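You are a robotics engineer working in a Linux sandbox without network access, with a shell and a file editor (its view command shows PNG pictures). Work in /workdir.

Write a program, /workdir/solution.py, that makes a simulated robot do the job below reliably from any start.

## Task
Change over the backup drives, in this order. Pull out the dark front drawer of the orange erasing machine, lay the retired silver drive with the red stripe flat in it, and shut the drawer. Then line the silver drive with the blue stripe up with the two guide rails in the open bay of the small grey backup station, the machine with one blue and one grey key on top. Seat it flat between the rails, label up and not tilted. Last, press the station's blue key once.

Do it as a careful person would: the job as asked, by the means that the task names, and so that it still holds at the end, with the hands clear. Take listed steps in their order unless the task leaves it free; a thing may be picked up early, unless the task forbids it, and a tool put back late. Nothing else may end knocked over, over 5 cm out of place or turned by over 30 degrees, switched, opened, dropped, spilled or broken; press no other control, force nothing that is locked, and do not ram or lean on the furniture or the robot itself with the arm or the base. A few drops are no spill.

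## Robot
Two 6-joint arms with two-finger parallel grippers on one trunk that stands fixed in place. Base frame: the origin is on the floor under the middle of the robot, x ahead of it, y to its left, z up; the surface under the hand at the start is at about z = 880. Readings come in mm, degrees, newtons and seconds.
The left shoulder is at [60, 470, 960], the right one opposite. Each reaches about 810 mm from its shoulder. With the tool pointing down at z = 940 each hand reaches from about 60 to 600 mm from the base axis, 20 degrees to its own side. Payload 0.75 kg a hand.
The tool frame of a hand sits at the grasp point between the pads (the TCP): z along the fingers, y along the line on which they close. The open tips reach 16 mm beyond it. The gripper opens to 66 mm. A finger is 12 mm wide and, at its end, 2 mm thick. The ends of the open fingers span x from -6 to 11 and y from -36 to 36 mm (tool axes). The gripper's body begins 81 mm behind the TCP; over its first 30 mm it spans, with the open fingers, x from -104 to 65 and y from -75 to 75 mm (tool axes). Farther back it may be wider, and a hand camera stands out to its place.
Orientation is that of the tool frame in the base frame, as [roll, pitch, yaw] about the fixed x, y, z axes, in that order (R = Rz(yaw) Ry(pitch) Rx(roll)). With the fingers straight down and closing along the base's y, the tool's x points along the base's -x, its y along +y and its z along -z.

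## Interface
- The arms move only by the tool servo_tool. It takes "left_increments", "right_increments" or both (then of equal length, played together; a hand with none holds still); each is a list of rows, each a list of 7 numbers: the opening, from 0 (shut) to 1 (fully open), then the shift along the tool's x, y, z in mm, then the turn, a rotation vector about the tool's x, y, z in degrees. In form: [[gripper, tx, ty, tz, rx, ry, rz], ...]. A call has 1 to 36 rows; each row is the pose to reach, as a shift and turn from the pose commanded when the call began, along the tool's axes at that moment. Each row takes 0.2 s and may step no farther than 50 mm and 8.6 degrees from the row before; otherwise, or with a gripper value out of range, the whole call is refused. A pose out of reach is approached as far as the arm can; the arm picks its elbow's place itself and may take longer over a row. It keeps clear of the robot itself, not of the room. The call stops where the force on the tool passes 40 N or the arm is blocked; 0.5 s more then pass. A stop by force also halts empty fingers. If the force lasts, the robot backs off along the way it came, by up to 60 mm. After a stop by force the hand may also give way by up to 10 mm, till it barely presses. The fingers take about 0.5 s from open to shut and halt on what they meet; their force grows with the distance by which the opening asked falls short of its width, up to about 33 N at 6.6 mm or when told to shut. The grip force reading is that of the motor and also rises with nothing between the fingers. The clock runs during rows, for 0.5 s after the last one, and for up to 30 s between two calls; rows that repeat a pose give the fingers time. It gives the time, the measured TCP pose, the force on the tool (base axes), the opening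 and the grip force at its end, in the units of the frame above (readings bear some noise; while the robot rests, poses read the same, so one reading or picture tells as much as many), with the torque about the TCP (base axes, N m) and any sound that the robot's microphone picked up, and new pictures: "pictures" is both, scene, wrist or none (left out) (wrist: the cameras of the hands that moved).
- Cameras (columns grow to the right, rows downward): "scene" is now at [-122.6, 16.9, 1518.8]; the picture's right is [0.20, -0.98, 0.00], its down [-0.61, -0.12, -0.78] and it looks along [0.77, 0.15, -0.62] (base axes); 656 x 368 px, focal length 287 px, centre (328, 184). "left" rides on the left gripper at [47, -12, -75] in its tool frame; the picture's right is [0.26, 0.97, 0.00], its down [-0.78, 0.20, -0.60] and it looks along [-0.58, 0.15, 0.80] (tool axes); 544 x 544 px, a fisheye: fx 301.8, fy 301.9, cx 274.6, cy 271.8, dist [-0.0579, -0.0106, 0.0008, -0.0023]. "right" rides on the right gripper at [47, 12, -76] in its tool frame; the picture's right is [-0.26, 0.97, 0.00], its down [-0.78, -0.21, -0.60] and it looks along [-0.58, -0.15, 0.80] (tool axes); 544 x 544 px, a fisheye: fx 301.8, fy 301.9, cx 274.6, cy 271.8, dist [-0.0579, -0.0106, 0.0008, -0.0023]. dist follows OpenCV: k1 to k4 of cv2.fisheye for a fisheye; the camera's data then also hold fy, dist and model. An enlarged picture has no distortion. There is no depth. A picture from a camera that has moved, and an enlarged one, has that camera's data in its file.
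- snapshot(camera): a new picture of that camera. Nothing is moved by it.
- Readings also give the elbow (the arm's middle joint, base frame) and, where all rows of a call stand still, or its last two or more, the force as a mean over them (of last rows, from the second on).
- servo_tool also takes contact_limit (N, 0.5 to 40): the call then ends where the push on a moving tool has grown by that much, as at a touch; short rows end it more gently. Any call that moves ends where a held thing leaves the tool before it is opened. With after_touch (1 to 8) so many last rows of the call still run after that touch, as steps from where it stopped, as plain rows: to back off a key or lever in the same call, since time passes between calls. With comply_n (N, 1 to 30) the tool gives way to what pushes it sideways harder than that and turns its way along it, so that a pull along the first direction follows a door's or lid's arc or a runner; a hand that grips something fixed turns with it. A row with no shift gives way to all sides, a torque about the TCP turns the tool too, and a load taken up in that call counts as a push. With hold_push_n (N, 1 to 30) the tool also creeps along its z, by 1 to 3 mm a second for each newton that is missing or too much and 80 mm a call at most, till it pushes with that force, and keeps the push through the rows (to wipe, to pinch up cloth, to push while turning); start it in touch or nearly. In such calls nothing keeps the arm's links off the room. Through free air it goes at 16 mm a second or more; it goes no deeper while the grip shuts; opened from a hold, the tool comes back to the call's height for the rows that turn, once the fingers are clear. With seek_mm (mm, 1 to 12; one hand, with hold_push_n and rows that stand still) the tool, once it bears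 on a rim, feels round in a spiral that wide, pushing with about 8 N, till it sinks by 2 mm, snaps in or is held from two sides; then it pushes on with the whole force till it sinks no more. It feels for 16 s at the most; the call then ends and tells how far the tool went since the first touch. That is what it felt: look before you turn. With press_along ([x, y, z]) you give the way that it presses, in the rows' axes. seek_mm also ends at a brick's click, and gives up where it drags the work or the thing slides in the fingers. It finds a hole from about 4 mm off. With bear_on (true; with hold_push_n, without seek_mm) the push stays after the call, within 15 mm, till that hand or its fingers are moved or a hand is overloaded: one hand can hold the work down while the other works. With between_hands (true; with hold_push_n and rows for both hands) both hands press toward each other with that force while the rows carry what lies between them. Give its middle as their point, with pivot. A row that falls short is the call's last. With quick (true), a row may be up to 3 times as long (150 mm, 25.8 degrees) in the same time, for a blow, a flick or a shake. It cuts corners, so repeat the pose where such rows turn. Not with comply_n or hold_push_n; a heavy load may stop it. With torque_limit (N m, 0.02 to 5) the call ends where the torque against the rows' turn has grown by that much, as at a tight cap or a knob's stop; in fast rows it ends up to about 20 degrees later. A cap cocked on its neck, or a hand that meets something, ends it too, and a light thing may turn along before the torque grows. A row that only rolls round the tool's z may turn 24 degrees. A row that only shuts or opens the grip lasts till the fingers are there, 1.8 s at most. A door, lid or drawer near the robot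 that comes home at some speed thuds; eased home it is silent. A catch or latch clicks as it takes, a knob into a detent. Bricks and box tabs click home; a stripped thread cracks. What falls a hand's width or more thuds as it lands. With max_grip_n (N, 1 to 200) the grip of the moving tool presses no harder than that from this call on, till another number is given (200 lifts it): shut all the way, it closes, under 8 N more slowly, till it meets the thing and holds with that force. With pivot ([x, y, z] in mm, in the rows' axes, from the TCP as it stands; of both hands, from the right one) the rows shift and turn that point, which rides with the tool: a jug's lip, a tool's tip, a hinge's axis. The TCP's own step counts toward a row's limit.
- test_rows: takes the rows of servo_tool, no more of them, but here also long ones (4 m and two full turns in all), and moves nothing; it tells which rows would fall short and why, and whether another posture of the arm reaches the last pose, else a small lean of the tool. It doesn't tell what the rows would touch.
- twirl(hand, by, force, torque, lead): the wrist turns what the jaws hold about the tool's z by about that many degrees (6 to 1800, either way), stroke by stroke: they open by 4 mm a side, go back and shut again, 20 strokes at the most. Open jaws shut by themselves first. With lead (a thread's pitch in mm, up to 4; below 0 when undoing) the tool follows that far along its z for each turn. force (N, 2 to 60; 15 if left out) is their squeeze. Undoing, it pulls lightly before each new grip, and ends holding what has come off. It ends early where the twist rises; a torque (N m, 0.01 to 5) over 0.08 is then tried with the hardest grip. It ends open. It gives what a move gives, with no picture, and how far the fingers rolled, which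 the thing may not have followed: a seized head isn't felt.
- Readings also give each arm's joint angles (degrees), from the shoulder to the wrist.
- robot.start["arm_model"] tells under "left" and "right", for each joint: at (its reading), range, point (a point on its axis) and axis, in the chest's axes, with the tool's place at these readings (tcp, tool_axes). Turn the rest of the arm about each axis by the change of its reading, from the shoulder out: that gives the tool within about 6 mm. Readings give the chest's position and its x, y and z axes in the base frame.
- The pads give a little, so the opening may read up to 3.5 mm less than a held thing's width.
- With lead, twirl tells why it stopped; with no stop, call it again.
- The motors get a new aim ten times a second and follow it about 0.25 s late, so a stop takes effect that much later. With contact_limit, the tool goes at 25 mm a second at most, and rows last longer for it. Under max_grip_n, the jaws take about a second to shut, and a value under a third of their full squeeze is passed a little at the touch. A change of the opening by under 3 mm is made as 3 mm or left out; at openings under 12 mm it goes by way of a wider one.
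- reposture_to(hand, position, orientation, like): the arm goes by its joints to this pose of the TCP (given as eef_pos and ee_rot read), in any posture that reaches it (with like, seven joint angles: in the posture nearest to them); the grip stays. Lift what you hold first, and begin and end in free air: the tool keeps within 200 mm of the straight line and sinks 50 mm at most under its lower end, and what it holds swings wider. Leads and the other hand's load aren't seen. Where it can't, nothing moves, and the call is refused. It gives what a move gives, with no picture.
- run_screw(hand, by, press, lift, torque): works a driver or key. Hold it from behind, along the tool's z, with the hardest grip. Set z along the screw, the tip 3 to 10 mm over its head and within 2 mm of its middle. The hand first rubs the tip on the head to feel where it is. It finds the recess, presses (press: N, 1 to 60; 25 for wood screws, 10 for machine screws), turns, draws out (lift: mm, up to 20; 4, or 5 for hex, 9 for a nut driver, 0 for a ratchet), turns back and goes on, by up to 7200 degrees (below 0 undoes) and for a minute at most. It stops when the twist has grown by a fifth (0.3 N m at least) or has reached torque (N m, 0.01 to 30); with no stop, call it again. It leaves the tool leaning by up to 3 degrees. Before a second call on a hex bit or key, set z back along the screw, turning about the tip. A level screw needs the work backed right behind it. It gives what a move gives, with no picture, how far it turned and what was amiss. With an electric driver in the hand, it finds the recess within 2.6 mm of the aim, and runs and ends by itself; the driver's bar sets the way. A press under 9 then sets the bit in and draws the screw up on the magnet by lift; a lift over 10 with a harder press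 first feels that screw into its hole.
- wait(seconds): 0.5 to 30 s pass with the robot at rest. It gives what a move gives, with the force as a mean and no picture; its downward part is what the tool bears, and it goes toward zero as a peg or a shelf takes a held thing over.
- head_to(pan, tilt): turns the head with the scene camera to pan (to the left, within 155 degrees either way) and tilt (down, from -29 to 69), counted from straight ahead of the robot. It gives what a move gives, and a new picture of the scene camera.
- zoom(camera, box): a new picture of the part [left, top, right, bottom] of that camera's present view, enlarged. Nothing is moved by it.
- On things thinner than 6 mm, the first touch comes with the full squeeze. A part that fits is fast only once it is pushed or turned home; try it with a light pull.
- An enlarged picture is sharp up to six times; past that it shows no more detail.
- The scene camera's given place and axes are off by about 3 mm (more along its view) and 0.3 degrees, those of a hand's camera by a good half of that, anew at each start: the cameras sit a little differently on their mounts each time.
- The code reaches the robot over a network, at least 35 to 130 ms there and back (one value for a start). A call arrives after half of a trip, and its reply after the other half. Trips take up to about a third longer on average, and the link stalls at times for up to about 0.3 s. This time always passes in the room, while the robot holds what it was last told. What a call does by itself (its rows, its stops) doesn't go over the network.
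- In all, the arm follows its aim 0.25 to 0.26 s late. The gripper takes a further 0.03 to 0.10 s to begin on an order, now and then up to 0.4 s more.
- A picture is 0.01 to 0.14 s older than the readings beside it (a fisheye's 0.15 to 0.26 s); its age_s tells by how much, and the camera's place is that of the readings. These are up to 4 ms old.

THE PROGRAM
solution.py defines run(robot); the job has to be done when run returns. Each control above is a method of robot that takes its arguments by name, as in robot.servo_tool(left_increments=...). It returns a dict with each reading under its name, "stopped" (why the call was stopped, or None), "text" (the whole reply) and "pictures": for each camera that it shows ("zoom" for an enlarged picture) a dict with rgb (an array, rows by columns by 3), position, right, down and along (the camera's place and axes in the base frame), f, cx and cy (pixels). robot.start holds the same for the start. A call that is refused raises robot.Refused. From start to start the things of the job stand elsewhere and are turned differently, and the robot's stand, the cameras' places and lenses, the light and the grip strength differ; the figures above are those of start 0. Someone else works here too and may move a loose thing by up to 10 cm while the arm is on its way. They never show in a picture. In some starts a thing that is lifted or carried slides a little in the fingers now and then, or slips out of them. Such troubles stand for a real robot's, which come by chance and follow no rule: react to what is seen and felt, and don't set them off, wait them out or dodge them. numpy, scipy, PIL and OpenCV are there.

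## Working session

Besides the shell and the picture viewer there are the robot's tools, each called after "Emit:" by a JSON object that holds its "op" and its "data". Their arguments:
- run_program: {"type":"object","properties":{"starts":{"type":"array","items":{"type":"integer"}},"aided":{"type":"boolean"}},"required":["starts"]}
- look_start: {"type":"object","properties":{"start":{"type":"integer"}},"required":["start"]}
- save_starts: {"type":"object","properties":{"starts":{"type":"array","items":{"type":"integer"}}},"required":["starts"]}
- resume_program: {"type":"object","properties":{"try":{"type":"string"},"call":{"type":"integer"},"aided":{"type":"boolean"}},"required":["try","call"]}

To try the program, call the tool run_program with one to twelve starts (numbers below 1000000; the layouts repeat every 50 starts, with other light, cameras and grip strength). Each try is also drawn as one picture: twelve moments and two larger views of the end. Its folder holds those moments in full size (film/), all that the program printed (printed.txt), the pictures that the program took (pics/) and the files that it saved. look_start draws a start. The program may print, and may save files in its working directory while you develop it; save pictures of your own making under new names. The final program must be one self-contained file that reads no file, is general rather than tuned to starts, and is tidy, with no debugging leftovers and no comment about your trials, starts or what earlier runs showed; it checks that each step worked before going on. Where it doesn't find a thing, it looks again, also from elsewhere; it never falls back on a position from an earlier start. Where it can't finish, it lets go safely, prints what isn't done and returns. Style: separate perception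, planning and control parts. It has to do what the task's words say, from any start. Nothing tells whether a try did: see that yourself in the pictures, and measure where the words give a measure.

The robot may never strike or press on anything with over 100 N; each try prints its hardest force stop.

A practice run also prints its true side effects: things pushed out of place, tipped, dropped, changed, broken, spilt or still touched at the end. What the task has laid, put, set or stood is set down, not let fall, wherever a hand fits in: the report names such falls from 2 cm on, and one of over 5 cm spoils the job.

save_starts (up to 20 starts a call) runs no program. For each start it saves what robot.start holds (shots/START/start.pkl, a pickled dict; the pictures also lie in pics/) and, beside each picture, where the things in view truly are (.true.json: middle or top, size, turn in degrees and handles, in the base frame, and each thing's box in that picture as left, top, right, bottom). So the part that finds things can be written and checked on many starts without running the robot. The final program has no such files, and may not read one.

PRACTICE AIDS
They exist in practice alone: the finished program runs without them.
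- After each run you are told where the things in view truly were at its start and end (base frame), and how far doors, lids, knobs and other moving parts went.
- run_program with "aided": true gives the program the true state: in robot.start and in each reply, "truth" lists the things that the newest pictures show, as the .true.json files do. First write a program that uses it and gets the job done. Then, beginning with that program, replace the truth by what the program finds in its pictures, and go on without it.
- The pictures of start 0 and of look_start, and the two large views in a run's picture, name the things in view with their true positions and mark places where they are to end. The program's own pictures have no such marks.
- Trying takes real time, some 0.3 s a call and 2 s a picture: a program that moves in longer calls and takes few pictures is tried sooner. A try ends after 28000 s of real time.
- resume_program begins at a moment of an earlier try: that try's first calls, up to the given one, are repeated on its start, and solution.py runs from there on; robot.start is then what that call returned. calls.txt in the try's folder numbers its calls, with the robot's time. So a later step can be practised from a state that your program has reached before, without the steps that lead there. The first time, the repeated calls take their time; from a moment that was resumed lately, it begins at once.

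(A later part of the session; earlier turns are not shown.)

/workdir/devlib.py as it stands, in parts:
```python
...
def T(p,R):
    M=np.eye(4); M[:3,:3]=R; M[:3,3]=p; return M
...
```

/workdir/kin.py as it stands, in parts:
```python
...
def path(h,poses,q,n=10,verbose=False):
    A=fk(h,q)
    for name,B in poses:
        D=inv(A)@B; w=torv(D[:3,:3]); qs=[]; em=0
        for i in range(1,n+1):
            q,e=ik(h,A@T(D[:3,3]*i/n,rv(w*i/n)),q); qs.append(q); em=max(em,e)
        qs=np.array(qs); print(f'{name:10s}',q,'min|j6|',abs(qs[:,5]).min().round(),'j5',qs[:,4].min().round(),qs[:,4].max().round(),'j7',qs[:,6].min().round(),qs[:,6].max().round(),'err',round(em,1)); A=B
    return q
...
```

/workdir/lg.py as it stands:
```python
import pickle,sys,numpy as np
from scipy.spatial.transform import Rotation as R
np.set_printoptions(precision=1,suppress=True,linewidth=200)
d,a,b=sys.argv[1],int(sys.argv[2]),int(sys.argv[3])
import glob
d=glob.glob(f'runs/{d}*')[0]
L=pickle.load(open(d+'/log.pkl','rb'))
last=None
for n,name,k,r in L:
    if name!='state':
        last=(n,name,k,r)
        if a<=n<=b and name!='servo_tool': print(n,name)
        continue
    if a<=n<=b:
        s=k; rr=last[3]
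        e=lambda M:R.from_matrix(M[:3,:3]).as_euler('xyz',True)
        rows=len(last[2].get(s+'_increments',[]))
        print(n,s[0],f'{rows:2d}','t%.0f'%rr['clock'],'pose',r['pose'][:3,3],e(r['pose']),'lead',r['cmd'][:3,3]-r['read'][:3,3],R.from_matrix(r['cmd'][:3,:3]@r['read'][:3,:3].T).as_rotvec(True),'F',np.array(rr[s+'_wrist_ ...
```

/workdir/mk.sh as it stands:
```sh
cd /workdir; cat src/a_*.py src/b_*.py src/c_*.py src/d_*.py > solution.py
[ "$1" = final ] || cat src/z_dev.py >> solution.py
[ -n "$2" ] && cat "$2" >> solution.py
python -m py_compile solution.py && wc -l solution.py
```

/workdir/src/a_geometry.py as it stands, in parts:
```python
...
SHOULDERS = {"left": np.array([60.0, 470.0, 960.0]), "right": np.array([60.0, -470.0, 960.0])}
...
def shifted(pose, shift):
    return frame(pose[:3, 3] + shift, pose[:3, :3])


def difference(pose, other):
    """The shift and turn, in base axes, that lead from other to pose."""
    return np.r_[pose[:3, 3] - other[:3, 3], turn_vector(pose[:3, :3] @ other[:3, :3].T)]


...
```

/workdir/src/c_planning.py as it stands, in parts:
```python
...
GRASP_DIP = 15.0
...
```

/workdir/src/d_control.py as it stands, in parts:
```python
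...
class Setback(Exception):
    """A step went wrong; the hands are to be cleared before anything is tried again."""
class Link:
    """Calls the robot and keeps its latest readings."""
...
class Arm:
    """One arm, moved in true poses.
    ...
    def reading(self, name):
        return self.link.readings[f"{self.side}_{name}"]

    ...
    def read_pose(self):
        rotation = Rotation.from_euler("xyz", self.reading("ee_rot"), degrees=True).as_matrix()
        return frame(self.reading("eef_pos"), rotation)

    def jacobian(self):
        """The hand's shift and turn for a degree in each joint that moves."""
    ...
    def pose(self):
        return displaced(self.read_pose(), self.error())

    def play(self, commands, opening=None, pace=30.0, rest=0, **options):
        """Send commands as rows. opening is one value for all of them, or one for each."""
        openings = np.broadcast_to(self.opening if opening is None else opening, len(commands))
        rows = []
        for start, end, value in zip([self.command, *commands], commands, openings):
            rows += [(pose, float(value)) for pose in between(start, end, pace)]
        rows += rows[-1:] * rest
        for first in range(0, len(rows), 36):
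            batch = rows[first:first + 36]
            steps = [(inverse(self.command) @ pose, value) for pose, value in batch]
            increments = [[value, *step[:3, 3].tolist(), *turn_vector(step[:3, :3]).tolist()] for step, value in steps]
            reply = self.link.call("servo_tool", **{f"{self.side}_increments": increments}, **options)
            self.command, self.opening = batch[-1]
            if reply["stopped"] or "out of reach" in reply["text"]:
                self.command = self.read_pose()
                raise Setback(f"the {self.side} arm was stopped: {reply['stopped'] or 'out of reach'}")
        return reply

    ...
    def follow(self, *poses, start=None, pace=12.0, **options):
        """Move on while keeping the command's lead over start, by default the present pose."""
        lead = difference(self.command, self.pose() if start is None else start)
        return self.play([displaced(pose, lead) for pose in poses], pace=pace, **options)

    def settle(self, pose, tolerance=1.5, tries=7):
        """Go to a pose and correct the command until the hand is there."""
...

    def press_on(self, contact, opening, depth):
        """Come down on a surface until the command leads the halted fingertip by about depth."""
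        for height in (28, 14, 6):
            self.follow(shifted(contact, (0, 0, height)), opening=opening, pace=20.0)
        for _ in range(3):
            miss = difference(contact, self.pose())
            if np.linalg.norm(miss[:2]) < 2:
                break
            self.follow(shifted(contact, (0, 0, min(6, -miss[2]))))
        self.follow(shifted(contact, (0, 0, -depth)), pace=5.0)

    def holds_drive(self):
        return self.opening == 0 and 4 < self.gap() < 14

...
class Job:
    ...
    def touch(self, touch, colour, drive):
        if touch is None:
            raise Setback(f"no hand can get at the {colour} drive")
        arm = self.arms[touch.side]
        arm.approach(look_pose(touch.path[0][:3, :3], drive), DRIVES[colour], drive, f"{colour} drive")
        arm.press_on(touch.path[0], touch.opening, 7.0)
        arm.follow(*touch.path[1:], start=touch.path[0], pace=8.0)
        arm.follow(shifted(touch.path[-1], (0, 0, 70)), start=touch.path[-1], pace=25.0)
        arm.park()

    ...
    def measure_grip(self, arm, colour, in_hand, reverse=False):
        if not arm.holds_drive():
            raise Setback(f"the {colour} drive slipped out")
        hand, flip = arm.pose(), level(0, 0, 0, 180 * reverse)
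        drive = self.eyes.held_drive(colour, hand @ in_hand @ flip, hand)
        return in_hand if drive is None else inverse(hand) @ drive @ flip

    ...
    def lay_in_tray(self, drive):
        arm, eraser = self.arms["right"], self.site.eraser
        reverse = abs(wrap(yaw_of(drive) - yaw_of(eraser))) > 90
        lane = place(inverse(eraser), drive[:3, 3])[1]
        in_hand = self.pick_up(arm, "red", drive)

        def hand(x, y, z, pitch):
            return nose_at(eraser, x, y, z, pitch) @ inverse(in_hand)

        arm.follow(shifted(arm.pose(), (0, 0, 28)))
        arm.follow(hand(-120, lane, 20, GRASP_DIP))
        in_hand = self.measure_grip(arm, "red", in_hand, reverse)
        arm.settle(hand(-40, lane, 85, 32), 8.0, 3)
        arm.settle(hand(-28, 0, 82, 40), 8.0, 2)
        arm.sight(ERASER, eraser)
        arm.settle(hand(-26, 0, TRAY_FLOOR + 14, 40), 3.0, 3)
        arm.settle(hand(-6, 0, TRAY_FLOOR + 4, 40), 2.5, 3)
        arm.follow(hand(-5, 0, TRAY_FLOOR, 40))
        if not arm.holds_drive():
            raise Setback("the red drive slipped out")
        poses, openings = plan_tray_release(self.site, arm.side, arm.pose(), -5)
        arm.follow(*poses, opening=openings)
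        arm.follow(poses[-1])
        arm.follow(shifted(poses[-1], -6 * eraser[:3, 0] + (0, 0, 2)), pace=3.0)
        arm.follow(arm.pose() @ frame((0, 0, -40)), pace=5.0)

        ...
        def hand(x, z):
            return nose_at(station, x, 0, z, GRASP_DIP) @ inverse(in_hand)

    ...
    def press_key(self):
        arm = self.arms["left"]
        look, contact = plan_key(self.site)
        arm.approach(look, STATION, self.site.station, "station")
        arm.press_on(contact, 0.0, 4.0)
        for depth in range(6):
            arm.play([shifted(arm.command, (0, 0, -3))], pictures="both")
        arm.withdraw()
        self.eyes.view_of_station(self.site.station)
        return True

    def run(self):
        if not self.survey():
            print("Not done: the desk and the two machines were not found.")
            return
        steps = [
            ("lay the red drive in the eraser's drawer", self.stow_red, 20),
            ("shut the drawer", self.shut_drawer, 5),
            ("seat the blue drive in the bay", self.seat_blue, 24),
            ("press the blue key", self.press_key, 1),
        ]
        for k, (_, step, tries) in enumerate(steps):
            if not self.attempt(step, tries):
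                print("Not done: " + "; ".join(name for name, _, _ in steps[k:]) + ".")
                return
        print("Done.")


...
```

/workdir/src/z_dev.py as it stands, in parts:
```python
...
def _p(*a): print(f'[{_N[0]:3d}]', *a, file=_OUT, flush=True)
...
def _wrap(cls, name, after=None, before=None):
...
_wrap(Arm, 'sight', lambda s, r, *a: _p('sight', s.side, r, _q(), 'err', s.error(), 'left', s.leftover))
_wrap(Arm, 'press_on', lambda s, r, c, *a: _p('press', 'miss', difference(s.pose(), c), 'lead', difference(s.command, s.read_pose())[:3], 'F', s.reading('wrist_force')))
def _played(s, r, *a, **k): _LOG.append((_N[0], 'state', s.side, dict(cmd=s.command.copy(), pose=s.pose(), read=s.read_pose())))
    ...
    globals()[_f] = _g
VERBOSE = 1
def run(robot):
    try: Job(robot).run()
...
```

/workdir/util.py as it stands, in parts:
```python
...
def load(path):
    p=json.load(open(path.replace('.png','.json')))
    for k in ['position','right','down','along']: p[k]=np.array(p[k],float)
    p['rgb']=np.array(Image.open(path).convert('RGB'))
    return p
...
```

View /workdir/runs/012_start0/film.png

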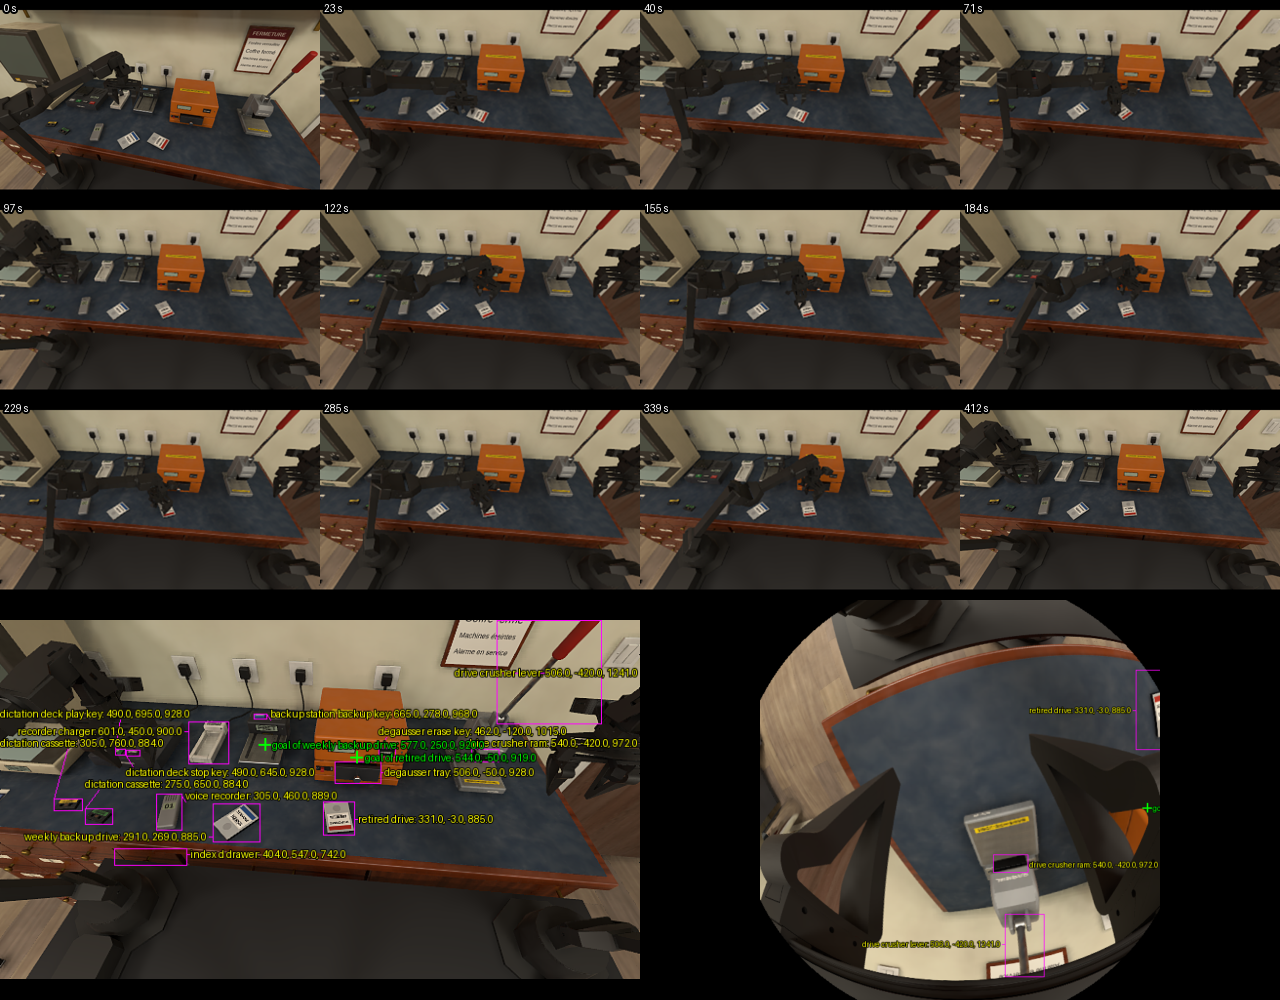

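```bash
cd /workdir && cat kin.py | head -50; ls shots | head -30; cat > jl.py <<'E'
import pickle,sys,glob,numpy as np
import solution_lib as S
from solution_lib import *
np.set_printoptions(precision=2,suppress=True,linewidth=220)
def jl(d):
    d=glob.glob(f'runs/{d}*')[0]; st=int(d.split('start')[1])%50
    start=pickle.load(open(f'shots/{st}/start.pkl','rb'))
    class R: pass
    R.start=start
    link=Link(R); arms={s:Arm(link,s) for s in SHOULDERS}
    L=pickle.load(open(d+'/log.pkl','rb')); out=[]
    for n,name,k,r in L:
        if name!='state':
            if 'left_eef_pos' in r: link.readings=r
            continue
        a=arms[k]; J=a.jacobian()
        dq=np.linalg.solve(J,difference(r['cmd'],r['read']))
        F=np.array(a.reading('wrist_force'));T=np.array(a.reading('torque'))
        tau=np.degrees(J[:3].T@F)/1000+J[3:].T@T
        q=np.array(a.reading('joint angles'))[[0,1,3,4,5,6]]
        out.append((n,k,q,dq,tau,r,J))
    return out
if __name__=='__main__':
    for n,k,q,dq,tau,r,J in jl(sys.argv[1]):
        if int(sys.argv[2])<=n<=int(sys.argv[3]): print(n,k[0],'z%.1f'%r['pose'][2,3],q.round(1),dq,tau)
E
cat src/a_*.py src/b_*.py src/c_*.py src/d_*.py > solution_lib.py; python jl.py 012 1 70
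```

```text
from devlib import *
from scipy.optimize import least_squares
S=pickle.load(open('shots/0/start.pkl','rb'))
def fk(h,q):
    m=S['arm_model'][h]; M=np.eye(4)
    for a,p,w,v in zip(m['at'],m['point'],m['axis'],q):
        R=rv(np.array(w)*(v-a)); M=M@T(np.array(p)-R@p,R)
    return T([0,0,960],np.eye(3))@M@T(m['tcp'],Rot.from_matrix(np.array(m['tool_axes']).T).as_matrix())
def ik(h,M,q0):
    idx=[0,1,3,4,5,6]
    def f(x):
        q=np.zeros(7); q[idx]=x; A=fk(h,q)
        return np.r_[A[:3,3]-M[:3,3],3*torv(A[:3,:3]@M[:3,:3].T),1e-3*(x-np.array(q0)[idx])]
    r=least_squares(f,np.array(q0)[idx]); q=np.zeros(7); q[idx]=r.x
    return q,np.linalg.norm(r.fun[:6])
def path(h,poses,q,n=10,verbose=False):
    A=fk(h,q)
    for name,B in poses:
        D=inv(A)@B; w=torv(D[:3,:3]); qs=[]; em=0
        for i in range(1,n+1):
            q,e=ik(h,A@T(D[:3,3]*i/n,rv(w*i/n)),q); qs.append(q); em=max(em,e)
        qs=np.array(qs); print(f'{name:10s}',q,'min|j6|',abs(qs[:,5]).min().round(),'j5',qs[:,4].min().round(),qs[:,4].max().round(),'j7',qs[:,6].min().round(),qs[:,6].max().round(),'err',round(em,1)); A=B
    return q
if __name__=='__main__':
    q0=S['left_joint angles']
    print(aim(0,20,90),aim(0,20,-90))
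    for roll in [90,-90]:
      for ex,dy in [(200,-50),(200,-150),(250,-150)]:
        print('roll',roll,ex,dy)
        path('left',[('down',T([ex+50,dy+160,960],aim(0,90,roll))),('grasp',T([ex-20,dy+160,905],aim(0,18,roll))),('mid',T([ex+120,dy+160,960],aim(-45,30,roll))),('tray',T([ex+185,dy+10,955],aim(-90,30,roll))),('rel',T([ex+185,dy+10,945],aim(-90,60,roll)))],q0)
        path('left',[('down',T([ex+50,dy+300,960],aim(0,90,roll))),('grasp',T([ex-20,dy+300,905],aim(0,18,roll))),('bay',T([ex+275,dy+300,950],aim(0,18,roll))),('push',T([ex+315,dy+300,935],aim(0,45,roll))),('key',T([ex+460,dy+328,985],aim(-25,55,roll)))],q0)
0
1
10
11
12
13
14
15
16
17
18
19
2
3
4
5
6
7
8
9
1 l z1119.1 [ 45.5 -11.7  91.6   0.  101.1  45.3] [ 0.35 -0.76 -0.4   0.    0.31  0.56] [-0.27 -0.21 -4.53 -0.09 -2.47 -0.03]
2 l z1121.4 [ 12.7 -27.  104.1   0.2 103.1  12.5] [ 0.47 -0.53 -0.33 -0.14  0.68  0.74] [ 0.01 -0.06 -4.16 -0.04 -2.67  0.05]
4 r z1123.5 [-41.3 -15.9  94.7   0.1 101.8 -41.5] [ 0.07 -0.55  0.21 -0.1  -0.15  0.24] [ 0.4  -0.14 -4.03  0.29 -2.08  0.03]
5 r z1125.7 [ 13.4 -28.  103.9  -0.6 104.1  13.2] [-0.18  0.46 -0.18  0.63 -0.31 -0.02] [-0.16 -0.11  0.11 -0.08  0.6  -0.04]
13 l z965.8 [50.5 15.8 87.1  2.6 74.6 52.6] [-0.03 -0.47 -0.9   0.31  0.14 -0.1 ] [-0.11  1.52  5.49 -0.27  3.57 -0.02]
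14 l z965.8 [50.5 16.  86.9  2.6 74.6 52.6] [-0.05 -0.56 -0.78  0.25  0.18 -0.11] [-0.06  1.28  5.48 -0.28  3.67 -0.08]
15 l z920.5 [56.7 14.  98.7  2.  64.6 55.6] [ 0.09 -2.92  0.53 -0.04 -0.01  0.23] [-0.43 -0.02 -5.4  -0.05 -3.48 -0.02]
16 l z917.3 [ 56.7  12.7 101.4   2.1  62.   55.6] [ 0.14 -2.73  0.33 -0.1  -0.07  0.29] [ 0.67  0.31 -4.84  0.3  -3.17  0.01]
17 l z914.1 [ 56.7  12.6 102.3   2.1  60.5  55.6] [ 0.26 -1.77  0.05 -0.22 -0.09  0.35] [-0.06 -0.41 -3.9   0.07 -2.26 -0.01]
18 l z907.2 [ 56.9  12.8 103.4   1.9  58.   55.7] [ 0.25  0.04 -0.26 -0.1   0.18  0.2 ] [-0.06 -2.61 -2.32  0.1  -0.23  0.02]
19 l z904.2 [ 50.9  15.8  99.5   3.7  65.7 -29. ] [-0.14  0.06 -0.96 -0.15  0.19 -0.34] [0.27 1.48 5.74 0.08 3.03 0.09]
20 l z959.6 [ 50.7  14.   91.    3.4  78.2 -28.8] [-0.02 -2.38 -0.34 -0.06 -0.25  0.1 ] [ 0.28  3.79  2.42  0.11 -0.43  0.  ]
21 l z1114.2 [ 13.6 -26.1 104.7   0.1 103.3  12.8] [-0.38 -1.48 -0.88 -0.11  0.54  0.3 ] [ 0.25  1.68  1.9   0.21 -0.59 -0.09]
25 l z968.4 [57.8 20.5 79.3  1.6 78.  58.1] [ 0.07  0.51 -1.88  0.32  0.11 -0.01] [ 0.14  1.76  5.79 -0.03  3.79 -0.02]
26 l z968.5 [57.8 20.7 79.   1.6 78.  58.1] [ 0.02  0.39 -1.68  0.27  0.11 -0.05] [-0.11  1.58  5.66 -0.17  3.76 -0.06]
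27 l z918.1 [64.  20.4 89.4  1.6 67.3 63.6] [ 0.33 -2.24 -0.13 -0.2  -0.27  0.4 ] [-0.62 -0.2  -5.54 -0.13 -3.73  0.01]
28 l z916.9 [64.5 19.3 91.5  1.  64.9 64.3] [ 0.22 -2.51  0.32  0.13 -0.47  0.07] [-0.24  0.06 -5.4  -0.02 -3.64 -0.02]
29 l z911.2 [64.6 19.3 92.7  1.2 63.4 64.4] [ 0.05 -2.25  0.4   0.16 -0.48 -0.42] [-0.28 -0.67 -5.24 -0.19 -3.15 -0.07]
30 l z903.6 [64.6 19.3 94.3  1.5 60.9 63.7] [-0.09 -0.94 -0.1   0.02 -0.04 -0.3 ] [ 0.64 -1.75 -3.59  0.18 -1.54 -0.04]
31 l z906.2 [ 58.5  20.5  91.8   4.2  67.8 -21.9] [-0.25 -0.19 -0.81  0.04  0.07 -0.5 ] [0.35 1.67 5.89 0.06 3.25 0.07]
32 l z958.6 [ 58.4  19.2  83.3   3.9  79.8 -21.4] [-0.18 -2.56 -0.67 -0.    0.11 -0.  ] [-0.12  3.27  1.76 -0.11 -0.52  0.01]
33 l z1116.4 [ 13.8 -26.3 104.5   0.1 103.7  13.6] [-0.56 -1.26 -0.58 -0.15  0.03 -0.39] [ 0.05  1.79  1.78  0.15 -0.79  0.03]
37 l z966.9 [56.8 29.9 64.6  3.2 84.5 35.6] [-0.07 -0.49 -0.57  0.15 -0.08 -0.21] [ 0.06  2.39  6.31 -0.24  4.09 -0.04]
38 l z966.6 [56.8 30.3 63.9  3.2 84.7 35.6] [-0.07 -0.94  0.13  0.15 -0.33 -0.22] [ 0.18  2.28  6.43 -0.11  4.29  0.  ]
39 l z918.2 [60.9 23.5 84.4  3.  70.3 38.6] [ 0.02 -2.73  0.38  0.05 -0.19 -0.02] [-0.21 -0.21 -5.76  0.12 -4.04 -0.02]
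40 l z916.6 [60.9 23.  85.7  3.  68.5 38.6] [ 0.08 -2.92  0.68  0.1  -0.57 -0.17] [-0.67 -0.56 -6.02 -0.15 -3.99 -0.02]
41 l z910.5 [61.  23.  87.   3.2 66.6 38.2] [ 0.11 -2.6   0.5  -0.13 -0.46  0.06] [-0.1   0.06 -5.48  0.01 -3.8  -0.  ]
42 l z905.0 [61.1 22.9 88.1  3.1 64.6 38.1] [ 0.11 -1.42  0.47 -0.17 -0.48  0.3 ] [-0.71 -1.58 -4.02 -0.12 -2.04  0.  ]
43 l z907.7 [ 57.3  25.1  83.9   3.8  70.7 -22.4] [-0.09 -0.3  -0.84 -0.08  0.22 -0.36] [ 0.33 -0.29  1.63  0.1   1.55  0.02]
44 l z959.1 [ 57.1  24.5  74.8   3.8  82.6 -22.2] [ 0.11 -2.7  -0.63 -0.2   0.26  0.37] [ 0.39  3.72  2.23  0.14 -0.26 -0.03]
45 l z1113.6 [ 13.8 -26.7 105.2   0.  103.5  13.4] [-0.6  -0.81 -1.43  0.03  0.28 -0.19] [ 0.12  1.83  1.82  0.12 -0.79  0.04]
49 l z967.2 [56.3 30.7 63.   3.4 85.1 31.9] [ 0.28  0.38 -2.02 -0.    0.78 -0.15] [-0.09  2.09  6.13 -0.28  4.18  0.03]
50 l z966.9 [56.3 30.9 62.8  3.5 85.2 31.9] [ 0.29  0.13 -1.67 -0.    0.66 -0.05] [ 0.07  2.19  5.88 -0.2   4.02  0.  ]
51 l z916.9 [60.4 25.3 81.8  3.3 72.  34.1] [ 0.3  -2.96  0.6  -0.05 -0.53  0.37] [-0.44 -0.07 -5.57  0.03 -4.02 -0.05]
52 l z916.8 [60.5 23.3 85.1  3.3 68.4 34.4] [ 0.26 -2.73  0.21  0.03 -0.1   0.21] [-0.79 -0.22 -5.84 -0.22 -4.05 -0.05]
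53 l z914.6 [60.6 23.3 85.6  3.3 67.7 34.4] [ 0.08 -1.99  0.2   0.17 -0.38 -0.16] [-0.09 -0.51 -4.15  0.17 -2.61  0.02]
54 l z908.6 [60.5 23.3 86.9  3.6 65.2 33.7] [ 0.04 -0.41  0.19 -0.06 -0.23  0.18] [ 0.32 -2.28 -2.39  0.16 -0.54 -0.01]
55 l z905.1 [ 57.2  26.7  82.    4.   71.7 -22.6] [-0.18 -0.37 -0.62  0.   -0.04 -0.41] [0.72 0.74 4.61 0.2  3.12 0.03]
56 l z953.8 [ 57.1  26.   73.6   4.   82.8 -22.4] [-0.1  -2.74 -0.93 -0.03  0.56  0.13] [-0.02  3.65  2.1  -0.03 -0.32 -0.02]
57 l z1117.2 [ 13.2 -25.8 103.8   0.  103.9  12.9] [-0.01 -1.76  0.   -0.03 -0.19  0.29] [ 0.12  1.85  1.93  0.18 -0.72 -0.02]
61 l z965.7 [56.3 37.3 52.   4.  90.8 18.1] [ 0.3   0.11 -1.9  -0.05  0.64 -0.02] [-0.05  3.5   7.16 -0.31  5.05  0.03]
62 l z966.0 [56.4 37.6 51.5  4.  90.9 18.1] [ 0.19 -0.1  -1.48  0.01  0.62 -0.03] [ 0.11  2.24  5.71 -0.13  4.36  0.04]
63 l z917.8 [59.  28.3 76.6  3.8 75.  19. ] [ 0.05 -3.    0.76  0.02 -0.56 -0.05] [-0.24 -0.59 -6.17  0.09 -4.42 -0.06]
64 l z916.3 [59.  26.8 79.4  3.8 72.  19. ] [-0.14 -3.03  0.72  0.19 -0.63 -0.5 ] [-0.26 -0.01 -5.88  0.1  -4.34  0.03]
65 l z910.4 [58.8 26.8 80.7  4.2 70.2 18.1] [-0.09 -2.54  0.22 -0.09 -0.27 -0.06] [ 0.28 -0.53 -5.78  0.22 -3.96  0.02]
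66 l z905.7 [58.7 26.8 81.7  4.1 68.4 18.2] [ 0.04 -1.28  0.12 -0.21 -0.28  0.08] [-0.31 -1.12 -3.7   0.07 -2.11  0.  ]
67 l z909.6 [ 56.8  29.3  76.7   3.8  73.9 -22.6] [-0.23 -0.32 -0.72 -0.02 -0.07 -0.44] [0.35 1.46 5.88 0.05 3.74 0.03]
68 l z958.8 [ 56.7  29.3  67.    3.6  85.5 -22.3] [-0.15 -2.85 -0.53  0.01  0.3   0.07] [ 0.63  3.96  2.78  0.13  0.11 -0.03]
69 l z1114.4 [ 13.5 -26.7 105.    0.  103.   13.1] [-0.22 -0.9  -1.11  0.02  0.77  0.08] [ 0.12  0.75 -1.39  0.21 -1.68  0.02]
```

```bash
cd /workdir && python - <<'E'
import re
p='src/d_control.py'; s=open(p).read()
old=s[s.index("    def press_on(self"):s.index("    def holds_drive")]
new='''    def hover(self, contact, opening):
        """Come down to just above a contact pose."""
        for height in (30, 16, 8):
            self.follow(shifted(contact, (0, 0, height)), opening=opening, pace=20.0)
        for _ in range(3):
            miss = difference(contact, self.pose())
            if np.linalg.norm(miss[:2]) < 2:
                break
            self.follow(shifted(contact, (0, 0, min(8, -miss[2]))))

    def bear_down(self, force, path):
        """Press down with a steady force, then move as path does from its first pose."""
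        down = (-self.command[2, :3]).tolist()
        self.play([self.command], rest=11, hold_push_n=force, press_along=down, bear_on=True)
        if len(path) > 1:
            self.follow(path[0], *path[1:], start=path[0], pace=10.0, hold_push_n=force, press_along=down)

'''
s=s.replace(old,new)
s=s.replace('''        arm.press_on(touch.path[0], touch.opening, 7.0)
        arm.follow(*touch.path[1:], start=touch.path[0], pace=8.0)
''','''        arm.hover(touch.path[0], touch.opening)
        arm.bear_down(5.0, touch.path)
''')
s=s.replace('''        arm.press_on(contact, 0.0, 4.0)
        for depth in range(6):
            arm.play([shifted(arm.command, (0, 0, -3))], pictures="both")
''','''        arm.hover(contact, 0.0)
        for depth in range(12):
            arm.play([shifted(arm.command, (0, 0, -3))], pictures="both")
''')
s=s.replace('self.stow_red, 20','self.stow_red, 8').replace('self.seat_blue, 24','self.seat_blue, 10')
open(p,'w').write(s)
p='src/z_dev.py'; s=open(p).read()
s=s.replace("_wrap(Arm, 'press_on'","_wrap(Arm, 'hover'").replace("_p('press',","_p('hover',")
open(p,'w').write(s)
E
sh mk.sh
```

```text
1185 solution.py
```

Emit:
{"op": "run_program", "data": {"starts": [0], "aided": true}}

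```text
start 0: the program ran to its end; ended at 111 s after 71 calls; force stops 0; side effects: drive old is still touched; drive old doesn't lie flat; picture: runs/013_start0/film.png
truly, at the start (base frame, mm): degausser tray middle [506.0, -50.0, 928.0], slid to 0.0 (shut 0.0, open 145.0); retired drive middle [316.0, 112.0, 885.0], turned 160.0 degrees; weekly backup drive middle [291.0, 269.0, 885.0], turned -131.0 degrees; backup station bay top [577.0, 250.0, 920.0], turned -90.0 degrees; backup station backup key middle [665.0, 278.0, 968.0], slid to -0.0 (shut 0.0, open 2.0); drive crusher lever middle [506.0, -420.0, 1241.0], turned to -0.0 degrees (shut 0.0, open 52.0); voice recorder middle [305.0, 460.0, 889.0], turned -76.0 degrees; drive crusher ram middle [540.0, -420.0, 972.0], slid to 0.0 (shut 0.0, open 30.0); backup station middle [595.0, 250.0, 922.0], turned -90.0 degrees; backup station verify key middle [665.0, 222.0, 968.0], slid to -0.0 (shut 0.0, open 2.0); microfiche drawer middle [392.0, 171.0, 740.0], slid to 0.0 (shut 0.0, open 343.0); recorder charger middle [601.0, 450.0, 900.0], turned -90.0 degrees; degausser erase key middle [462.0, -120.0, 1015.0], slid to -0.0 (shut 0.0, open 2.0); dictation deck erase key middle [490.0, 595.0, 928.0], slid to -0.0 (shut 0.0, open 2.0); degausser middle [595.0, -50.0, 965.0], turned -90.0 degrees
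truly, at the end (base frame, mm): degausser tray middle [361.0, -50.0, 928.0], slid to 145.0 (shut 0.0, open 145.0); retired drive middle [342.0, 99.0, 1010.0], turned 90.0 degrees; degausser tray inside top [399.0, -50.0, 919.0], turned -90.0 degrees; weekly backup drive middle [291.0, 269.0, 885.0], turned -131.0 degrees; backup station bay top [577.0, 250.0, 920.0], turned -90.0 degrees; backup station backup key middle [665.0, 278.0, 968.0], slid to -0.0 (shut 0.0, open 2.0); degausser power switch middle [459.0, 51.0, 938.0], slid to 0.0 (shut 0.0, open 12.0); voice recorder middle [305.0, 460.0, 889.0], turned -76.0 degrees; degausser erase key middle [462.0, -120.0, 1015.0], slid to -0.0 (shut 0.0, open 2.0); microfiche drawer middle [392.0, 171.0, 740.0], slid to 0.0 (shut 0.0, open 343.0); dictation cassette middle [275.0, 650.0, 884.0], turned -102.0 degrees; degausser middle [595.0, -50.0, 965.0], turned -90.0 degrees; dictation deck erase key middle [490.0, 595.0, 928.0], slid to -0.0 (shut 0.0, open 2.0); backup station middle [595.0, 250.0, 922.0], turned -90.0 degrees; dictation deck stop key middle [490.0, 645.0, 928.0], slid to -0.0 (shut 0.0, open 2.0); backup station verify key middle [665.0, 222.0, 968.0], slid to -0.0 (shut 0.0, open 2.0)
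truly, parts that move: degausser tray slides from 0 (shut) to 145 (open) mm: 0 at the start, 0 to 145 on the way, 145 at the end; backup station backup key slides from 0 (shut) to 2 (open) mm: -0 at the start, -0 to -0 on the way, -0 at the end; drive crusher lever turns from 0 (shut) to 52 (open) degrees: -0 at the start, -0 to -0 on the way, -0 at the end; drive crusher ram slides from 0 (shut) to 30 (open) mm: 0 at the start, 0 to 0 on the way, 0 at the end; backup station verify key slides from 0 (shut) to 2 (open) mm: -0 at the start, -0 to -0 on the way, -0 at the end; microfiche drawer slides from 0 (shut) to 343 (open) mm: 0 at the start, 0 to 0 on the way, 0 at the end; degausser erase key slides from 0 (shut) to 2 (open) mm: -0 at the start, -0 to -0 on the way, -0 at the end; dictation deck erase key slides from 0 (shut) to 2 (open) mm: -0 at the start, -0 to -0 on the way, -0 at the end
Setback: the right arm was stopped: out of reach
CRASH
```

```bash
cd /workdir && cat runs/013_start0/dev.txt | cut -c1-260; python lg.py 013 12 80
```

```text
[ 10] survey True setback -0.8 [198.7   0.  880. ] yaw -0.3 tilt 0.0 [461.8 -48.8 880. ] yaw -0.4 tilt 0.0 [573.7 250.5 920. ] yaw -0.2 tilt 0.0
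[ 12] drive red [313.7 113.2 889.5] yaw 70.0 tilt 0.0 q 0.98 0.98 true [316.0, 112.0, 885.0] 70 0 inset 114.4
[ 12] touch ('left', 'swing', array([277.6, 119.8, 902.7]), array([31.4, 25. , -0. ]), -78)
[ 14] sight left True q 1.00 1.00 err [-3.4 -2.  -0.7 -0.5  0.8  2.8] left [-0.5 -0.  -0.1 -0.  -0.1  0.2]
[ 17] hover miss [ 0.4  0.7 12.  -0.5 -0.2  0.1] lead [-1.1 -2.  14. ] F [9.2, -12.1, -0.1]
[ 24] drive red [309.8 111.4 889.5] yaw 2.3 tilt 0.0 q 0.85 0.85 true [312.0, 110.0, 885.0] 2 0 inset 110.5
[ 24] touch ('left', 'drag', array([324.7, 111.5, 906. ]), array([-91.7, -20.8,   0. ]), 0)
[ 26] sight left True q 1.00 1.00 err [-5.3 -0.7 -1.3 -0.7  0.8  3. ] left [-1.5  0.6 -0.3 -0.  -0.3  0.2]
[ 29] hover miss [-0.4  0.2  7.2 -0.1  0.1  0. ] lead [ 0.6  0.6 -0. ] F [2.2, -1.9, 5.5]
[ 36] drive red [221.3  94.1 889.5] yaw 2.7 tilt 0.0 q 0.82 0.82 true [223.0, 93.0, 885.0] 3 0 inset 22.1
[ 36] == pull_drawer
[ 37] knob_travel 0.0 q 0.82 0.82 0.0
[ 39] sight right True q 0.93 0.57 err [ 2.6 -6.1  4.2  1.5  1.3 -2.6] left [ 0.2 -0.3  1.   0.   0.3 -0.1]
[ 40]    settle [395.8 -48.3 940. ] miss [-0.  -1.2  0.2 -0.2 -0.1 -0.4] lead [3.6 4.9 7.6] F [-6.3, -12.6, 2.5]
[ 41]    settle [423.8 -48.6 936. ] miss [-0.1  0.6  0.2  0.2 -0.  -0. ] lead [3.8 4.2 7.7] F [-7.7, -14.9, 1.9]
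[ 53] drive red [221.3  94.1 889.5] yaw 2.7 tilt 0.0 q 0.82 0.82 true [223.0, 93.0, 885.0] 3 0 inset 22.1
[ 53] == pull_drawer
[ 54] knob_travel 141.0 q 0.82 0.82 145.0
[ 56] drive red [221.3  94.1 889.5] yaw 2.7 tilt 0.0 q 0.82 0.82 true [223.0, 93.0, 885.0] 3 0 inset 22.1
[ 56] == lay_in_tray
[ 58] sight right True q 0.86 0.68 err [ 3.  -3.4  3.7  1.8  0.8 -2.2] left [-0.6  1.1  0.4  0.1 -0.4 -0.2]
[ 60]    settle [141.3  90.3 925. ] miss [ 0.  -0.4 -0.5 -0.3 -0.3 -0.2] lead [-2.4  3.2 28.1] F [-4.9, 27.6, -5.9]
[ 63]    settle [144.3  90.4 906. ] miss [ 1.2 -1.4 -3.5 -0.3  0.1  0.2] lead [0.5 3.6 8.1] F [3.4, -22.9, 4.9]
[ 64]    settle [167.3  91.5 904. ] miss [-0.6 -0.1 -1.5 -0.5 -0.1 -0.1] lead [1.2 3.5 9.6] F [-0.9, -6.3, 2.0]
[ 65]    settle [185.2  92.4 904. ] miss [-0.6  1.1 -1.1  0.1 -0.2 -0.3] lead [ 1.9  2.3 10.7] F [-1.7, 7.5, 1.6]
[ 65]    settle [185.2  92.4 904. ] miss [-0.6  1.1 -1.1  0.1 -0.2 -0.3] lead [ 1.9  2.3 10.7] F [-1.7, 7.5, 1.6]
[ 66] picked 9.2
[ 69] held red q 0.64 0.64 change [ 0.1 -0.3 -2.3  0.4 -0.4  0.7] nose [-121.8  138.6   14.1] [ 0.1 15.5  0.2] true [296.0, 89.0, 913.0] 0 15
[ 70]    | right hand out of reach, approached as far as the arm can: row 12 (row 12: the arm is stretched; short by 10.0 mm and 1.0 degrees)
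[ 70] SETBACK the right arm was stopped: out of reach
[ 71]    | right hand out of reach, approached as far as the arm can: row 4 (row 4: the arm is stretched; short by 14.0 mm and 0.0 degrees)
[ 71] SETBACK the right arm was stopped: out of reach
[ 71] Traceback (most recent call last):
  File "solution.py", line 1183, in run
    try: Job(robot).run()
         ~~~~~~~~~~~~~~^^
  File "solution.py", line 1117, in run
    if not self.attempt(step, tries):
           ~~~~~~~~~~~~^^^^^^^^^^^^^
  File "solution.py", line 934, in attempt
    self.clear_hands()
    ~~~~~~~~~~~~~~~~^^
  File "solution.py", line 924, in clear_hands
    arm.withdraw()
    ~~~~~~~~~~~~^^
  File "solution.py", line 904, in withdraw
    self.follow(out, shifted(out, (0, 0, up)), pace=20.0)
    ~~~~~~~~~~~^^^^^^^^^^^^^^^^^^^^^^^^^^^^^^^^^^^^^^^^^^
  File "solution.py", line 836, in follow
    return self.play([displaced(pose, lead) for pose in poses], pace=pace, **options)
           ~~~~~~~~~^^^^^^^^^^^^^^^^^^^^^^^^^^^^^^^^^^^^^^^^^^^^^^^^^^^^^^^^^^^^^^^^^
  File "solution.py", line 1154, in g
    try: r = f(self, *a, **k)
             ~^^^^^^^^^^^^^^^
  File "solution.py", line 825, in play
    raise Setback(f"the {self.side} arm was stopped: {reply['stopped'] or 'out of reach'}")
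<run_path>.Setback: the right arm was stopped: out of reach

12 zoom
13 l 12 t17 pose [333.1 124.8 966. ] [-176.3   -0.5 -177.6] lead [ 2.2 -3.6  8.2] [-1.  -0.5  0.3] F [-9.8 13.3 -2. ] gap 66.0
14 l  2 t18 pose [333.8 123.8 965.4] [-176.3   -0.4 -177.6] lead [ 1.5 -2.6  8.8] [-1.  -0.4  0.3] F [-10.6  12.9  -3.1] gap 66.0
15 l  4 t20 pose [279.9 117.9 922.7] [-176.3   -0.8 -176.7] lead [-0.8 -0.2 18.8] [-1.9 -1.2 -0.1] F [ 10.7 -15.   -1.3] gap 66.0
16 l  1 t20 pose [277.6 121.  919.6] [-175.5   -0.3 -177. ] lead [-0.7 -1.3 18. ] [-2.  -1.5 -0.3] F [ 10.7 -14.9  -0.7] gap 66.0
17 l  1 t21 pose [278.  120.5 914.7] [-174.8    0.2 -177.1] lead [-1.1 -2.  14. ] [-1.5 -1.3 -0.4] F [  9.2 -12.1  -0.1] gap 66.0
18 l 12 t24 pose [279.2 118.1 901.2] [-172.7    1.5 -177.4] lead [-2.2  0.5 27.5] [ 0.5  0.1 -0.1] F [ 2.6 -3.2 13.8] gap 65.6
19 l 28 t31 pose [304.2 139.  903.2] [-176.     3.5  105.5] lead [ 4.2  4.1 25.6] [ 1.3 -0.2 -1.4] F [-11.    6.7  12.7] gap 66.0
20 l  3 t32 pose [306.8 145.3 944.2] [-175.3   -0.3  103.8] lead [ 1.5 -2.5 54.5] [-2.2 -1.8  0.2] F [-0.3 -1.1 -7.7] gap 66.0
21 l 12 t35 pose [ 261.3  420.2 1083.8] [-179.5   -1.8 -178. ] lead [-2.6 -0.4 40.4] [-0.3 -1.7  0.5] F [ 3.2  0.1 -7. ] gap 66.0
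22 reposture_to
23 zoom
24 zoom
25 l 12 t40 pose [306.2 119.1 972.6] [-178.8   13.3  121.8] lead [ 1.2 -5.6  4.7] [-0.9 -0.8 -0.5] F [-7.3 11.4 -2.6] gap 66.0
26 l  2 t41 pose [306.7 118.6 972.7] [-178.9   13.5  121.7] lead [ 0.8 -5.1  4.6] [-0.8 -0.7 -0.4] F [-7.5 10.5 -1.2] gap 66.0
27 l  3 t43 pose [325.5 106.2 940.6] [179.7  15.7 120.3] lead [0.  0.2 0.1] [-0.4 -0.1 -0.1] F [ 0.7 -3.   6.9] gap 0.0
28 l  1 t44 pose [324.5 111.  923. ] [-179.8   15.2  120.4] lead [ 0.2  0.8 -0.9] [-0.  -0.1  0.3] F [ 1.2 -2.5  5.9] gap 0.0
29 l  1 t45 pose [324.3 111.7 913.2] [-179.8   15.   120.7] lead [ 0.6  0.6 -0. ] [ 0.1 -0.3  0.3] F [ 2.2 -1.9  5.5] gap 0.0
30 l 12 t48 pose [326.3 110.5 906.7] [-180.    15.7  120.9] lead [-1.3  1.9  6.5] [0.6 0.2 0.1] F [ 1.2 -1.4 10.7] gap 0.0
31 l 11 t51 pose [242.5  91.6 907. ] [179.5  15.5 121. ] lead [-9.2  1.   6. ] [ 0.3  0.6 -0.1] F [ 10.7 -11.6  12. ] gap 0.0
32 l  3 t52 pose [234.2  96.3 956.7] [179.6  12.1 120.7] lead [-1.1 -4.  26.2] [-2.6 -1.2  0.1] F [ 0.3 -1.4 -9.2] gap 0.0
33 l 10 t55 pose [ 260.2  415.6 1107.5] [-179.7   -1.7 -177.5] lead [-3.1  5.  15.7] [-0.3 -1.8  0.2] F [ 2.4 -0.9 -7.7] gap 66.0
34 reposture_to
35 zoom
36 zoom
37 zoom
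38 r 14 t60 pose [357.5 -53.3 964.7] [-178.8   54.  -179.5] lead [3.3 5.2 6.3] [ 0.7 -1.   0.1] F [ -3.8 -15.   -1.1] gap 66.0
39 r  2 t62 pose [358.1 -52.1 963.8] [-178.7   54.3 -179.3] lead [2.7 4.  7.2] [ 0.8 -0.7 -0.1] F [ -4.3 -16.1   0.1] gap 66.0
40 r  4 t64 pose [395.8 -49.5 940.2] [-179.6   55.1  179.5] lead [3.6 4.9 7.6] [ 1.1 -0.8  0.3] F [ -6.3 -12.6   2.5] gap 66.0
41 r  3 t65 pose [423.8 -48.  936.2] [179.6  55.  179.2] lead [3.8 4.2 7.7] [ 0.9 -0.8  0.3] F [ -7.7 -14.9   1.9] gap 66.0
42 r  4 t67 pose [427.6 -49.8 936.5] [179.1  55.  178.4] lead [0.  5.9 7.4] [ 0.7 -0.8  0.8] F [ -7.4 -19.5   1.2] gap 18.4
43 r 15 t71 pose [295.1 -49.1 934.3] [-178.4   55.9  179.5] lead [-13.    7.1   8.7] [1.7 0.3 1.6] F [7.7 5.7 2.4] gap 18.4
44 r  1 t72 pose [290.2 -49.1 933.8] [-178.5   55.9  179.5] lead [-12.1   7.1   9.1] [1.6 0.3 1.5] F [6.9 6.2 2.1] gap 18.4
45 r  1 t72 pose [287.1 -48.9 934.1] [-178.5   56.   179.5] lead [-13.    7.    8.8] [1.6 0.4 1.6] F [6.9 6.2 2.8] gap 18.4
46 r  1 t73 pose [283. -49. 934.] [-178.4   55.9  179.5] lead [-12.9   7.2   8.9] [1.6 0.3 1.6] F [7.8 6.3 3.1] gap 18.4
47 r  1 t74 pose [281.6 -49.2 933.9] [-178.3   55.9  179.5] lead [-15.5   7.4   9. ] [1.7 0.3 1.7] F [11.7  8.4  2.1] gap 18.4
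48 r  3 t76 pose [267.3 -43.3 932.7] [-178.6   55.4 -179.3] lead [-1.1  1.6 10.2] [ 1.6 -0.2  0.2] F [ 0.8  8.6 -0.5] gap 66.0
49 r  6 t78 pose [229.7 -42.7 996.3] [-176.    54.9 -176.5] lead [-1.3  1.6 21.3] [ 2.9 -0.3 -0.2] F [ 0.5 -0.7 -8.3] gap 66.0
50 r 11 t80 pose [ 252.6 -418.6 1125. ] [178.4  -0.6 179.1] lead [ 3.1 -1.7  5.2] [ 0.1  0.1 -0.1] F [ -7.9  -1.9 -10.7] gap 66.0
51 reposture_to
52 zoom
53 zoom
54 zoom
55 zoom
56 zoom
57 r 20 t89 pose [153.5 108.  957.2] [-106.9   -1.8  -88.3] lead [-1.1  2.8 10.1] [ 1.3 -0.4  0. ] F [  5.7 -28.    1.6] gap 66.0
58 r  2 t90 pose [153.6 108.9 957.6] [-106.7   -1.6  -88.3] lead [-1.2  1.9  9.7] [ 1.1 -0.2  0. ] F [  5.7 -30.6   2. ] gap 66.0
59 r  4 t91 pose [142.6  89.6 907.7] [-104.4   -1.9  -87.8] lead [-2.5  2.8 27.6] [3.  0.3 0.4] F [-6.3 27.3 -7.8] gap 66.0
60 r  2 t92 pose [141.3  89.8 924.5] [-104.7   -0.3  -87.5] lead [-2.4  3.2 28.1] [3.3 0.6 0.6] F [-4.9 27.6 -5.9] gap 66.0
61 r  2 t94 pose [140.4  91.4 920.6] [-105.3    1.6  -86.9] lead [ 1.6  2.2 13.6] [1.8 0.2 0.2] F [-3.5 13.7 -1. ] gap 66.0
62 r  2 t94 pose [144.   90.5 915.1] [-105.3    1.4  -87.1] lead [1.8 2.1 4.5] [ 0.4 -0.3  0. ] F [-1.8  3.9  4.3] gap 66.0
63 r  1 t95 pose [145.5  89.  902.5] [-105.2   -0.3  -87.1] lead [0.5 3.6 8.1] [ 0.8 -0.4 -0.1] F [  3.4 -22.9   4.9] gap 66.0
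64 r  2 t96 pose [166.6  91.4 902.5] [-104.9   -0.5  -87.4] lead [1.2 3.5 9.6] [ 1.3 -0.4 -0. ] F [-0.9 -6.3  2. ] gap 66.0
65 r  2 t98 pose [184.6  93.5 902.9] [-104.8    0.   -87.6] lead [ 1.9  2.3 10.7] [ 1.3 -0.2  0.3] F [-1.7  7.5  1.6] gap 66.0
66 r 13 t103 pose [185.2  93.3 901.1] [-104.4    0.1  -87.2] lead [ 1.4  2.5 12.6] [ 1.3  0.2 -0.1] F [-0.5  1.1  2.1] gap 9.2
67 r  3 t104 pose [186.2  92.7 907.5] [-104.7   -2.   -87.1] lead [ 0.3  3.1 34.1] [ 3.4  0.1 -0.2] F [ 1.1  1.6 -7.9] gap 8.8
68 r  7 t106 pose [253.7  91.2 925.8] [-105.9   -0.3  -90.6] lead [ 1.6  5.1 36.6] [ 3.8 -0.8  0. ] F [-0.5 -0.9 -8. ] gap 8.8
69 zoom
```

```bash
cd /workdir && python - <<'E'
p='src/d_control.py'; s=open(p).read()
s=s.replace('''        arm.follow(hand(-120, lane, 20, GRASP_DIP))
        in_hand = self.measure_grip(arm, "red", in_hand, reverse)
        arm.settle(hand(-40, lane, 85, 32), 8.0, 3)
        arm.settle(hand(-28, 0, 82, 40), 8.0, 2)
''','''        arm.settle(hand(-185, lane, 100, GRASP_DIP), 10.0, 3)
        arm.settle(hand(-110, lane / 2, 100, 25), 10.0, 1)
        in_hand = self.measure_grip(arm, "red", in_hand, reverse)
        arm.settle(hand(-30, 0, 82, 40), 8.0, 2)
''')
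s=s.replace('''            if reply["stopped"] or "out of reach" in reply["text"]:
                self.command = self.read_pose()
                raise Setback(f"the {self.side} arm was stopped: {reply['stopped'] or 'out of reach'}")
''','''            if reply["stopped"]:
                self.command = self.read_pose()
                raise Setback(f"the {self.side} arm was stopped: {reply['stopped']}")
''')
open(p,'w').write(s)
p='src/z_dev.py'; s=open(p).read()
s=s.replace("VERBOSE = 1","VERBOSE = 1\n_wrap(Job, 'measure_grip', None, lambda s, arm, *a: arm.play([arm.command], pictures='both'))")
open(p,'w').write(s)
E
sh mk.sh
```

```text
1186 solution.py
```

Emit:
{"op": "run_program", "data": {"starts": [0], "aided": true}}

```text
start 0: the program ran to its end; ended at 328 s after 229 calls; force stops 0; side effects: none; picture: runs/014_start0/film.png
truly, at the start (base frame, mm): degausser tray middle [506.0, -50.0, 928.0], slid to 0.0 (shut 0.0, open 145.0); retired drive middle [316.0, 112.0, 885.0], turned 160.0 degrees; weekly backup drive middle [291.0, 269.0, 885.0], turned -131.0 degrees; backup station bay top [577.0, 250.0, 920.0], turned -90.0 degrees; backup station backup key middle [665.0, 278.0, 968.0], slid to -0.0 (shut 0.0, open 2.0); drive crusher lever middle [506.0, -420.0, 1241.0], turned to -0.0 degrees (shut 0.0, open 52.0); voice recorder middle [305.0, 460.0, 889.0], turned -76.0 degrees; drive crusher ram middle [540.0, -420.0, 972.0], slid to 0.0 (shut 0.0, open 30.0); backup station middle [595.0, 250.0, 922.0], turned -90.0 degrees; backup station verify key middle [665.0, 222.0, 968.0], slid to -0.0 (shut 0.0, open 2.0); microfiche drawer middle [392.0, 171.0, 740.0], slid to 0.0 (shut 0.0, open 343.0); recorder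 charger middle [601.0, 450.0, 900.0], turned -90.0 degrees; degausser erase key middle [462.0, -120.0, 1015.0], slid to -0.0 (shut 0.0, open 2.0); dictation deck erase key middle [490.0, 595.0, 928.0], slid to -0.0 (shut 0.0, open 2.0); degausser middle [595.0, -50.0, 965.0], turned -90.0 degrees
truly, at the end (base frame, mm): degausser tray middle [506.0, -50.0, 928.0], slid to -0.0 (shut 0.0, open 145.0); weekly backup drive middle [578.0, 248.0, 925.0], turned 90.0 degrees; backup station bay top [577.0, 250.0, 920.0], turned -90.0 degrees; backup station backup key middle [665.0, 278.0, 968.0], slid to -0.0 (shut 0.0, open 2.0); voice recorder middle [305.0, 460.0, 889.0], turned -76.0 degrees; drive crusher lever middle [506.0, -420.0, 1241.0], turned to -0.0 degrees (shut 0.0, open 52.0); drive crusher ram middle [540.0, -420.0, 972.0], slid to 0.0 (shut 0.0, open 30.0); dictation cassette middle [275.0, 650.0, 884.0], turned -102.0 degrees; dictation deck stop key middle [490.0, 645.0, 928.0], slid to -0.0 (shut 0.0, open 2.0); degausser erase key middle [462.0, -120.0, 1015.0], slid to -0.0 (shut 0.0, open 2.0); dictation deck play key middle [490.0, 695.0, 928.0], slid to -0.0 (shut 0.0, open 2.0); dictation cassette middle [305.0, 760.0, 884.0], turned -81.0 degrees; index d drawer middle [404.0, 547.0, 742.0], slid to 0.0 (shut 0.0, open 343.0); recorder charger middle [601.0, 450.0, 900.0], turned -90.0 degrees; backup station middle [595.0, 250.0, 922.0], turned -90.0 degrees; dictation deck middle [565.0, 670.0, 909.0], turned -90.0 degrees
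truly, parts that move: degausser tray slides from 0 (shut) to 145 (open) mm: 0 at the start, 0 to 145 on the way, -0 at the end; backup station backup key slides from 0 (shut) to 2 (open) mm: -0 at the start, -0 to 2 on the way, -0 at the end; drive crusher lever turns from 0 (shut) to 52 (open) degrees: -0 at the start, -0 to -0 on the way, -0 at the end; drive crusher ram slides from 0 (shut) to 30 (open) mm: 0 at the start, 0 to 0 on the way, 0 at the end; backup station verify key slides from 0 (shut) to 2 (open) mm: -0 at the start, -0 to -0 on the way, -0 at the end; microfiche drawer slides from 0 (shut) to 343 (open) mm: 0 at the start, 0 to 0 on the way, 0 at the end; degausser erase key slides from 0 (shut) to 2 (open) mm: -0 at the start, -0 to -0 on the way, -0 at the end; dictation deck erase key slides from 0 (shut) to 2 (open) mm: -0 at the start, -0 to -0 on the way, -0 at the end
Done.
```

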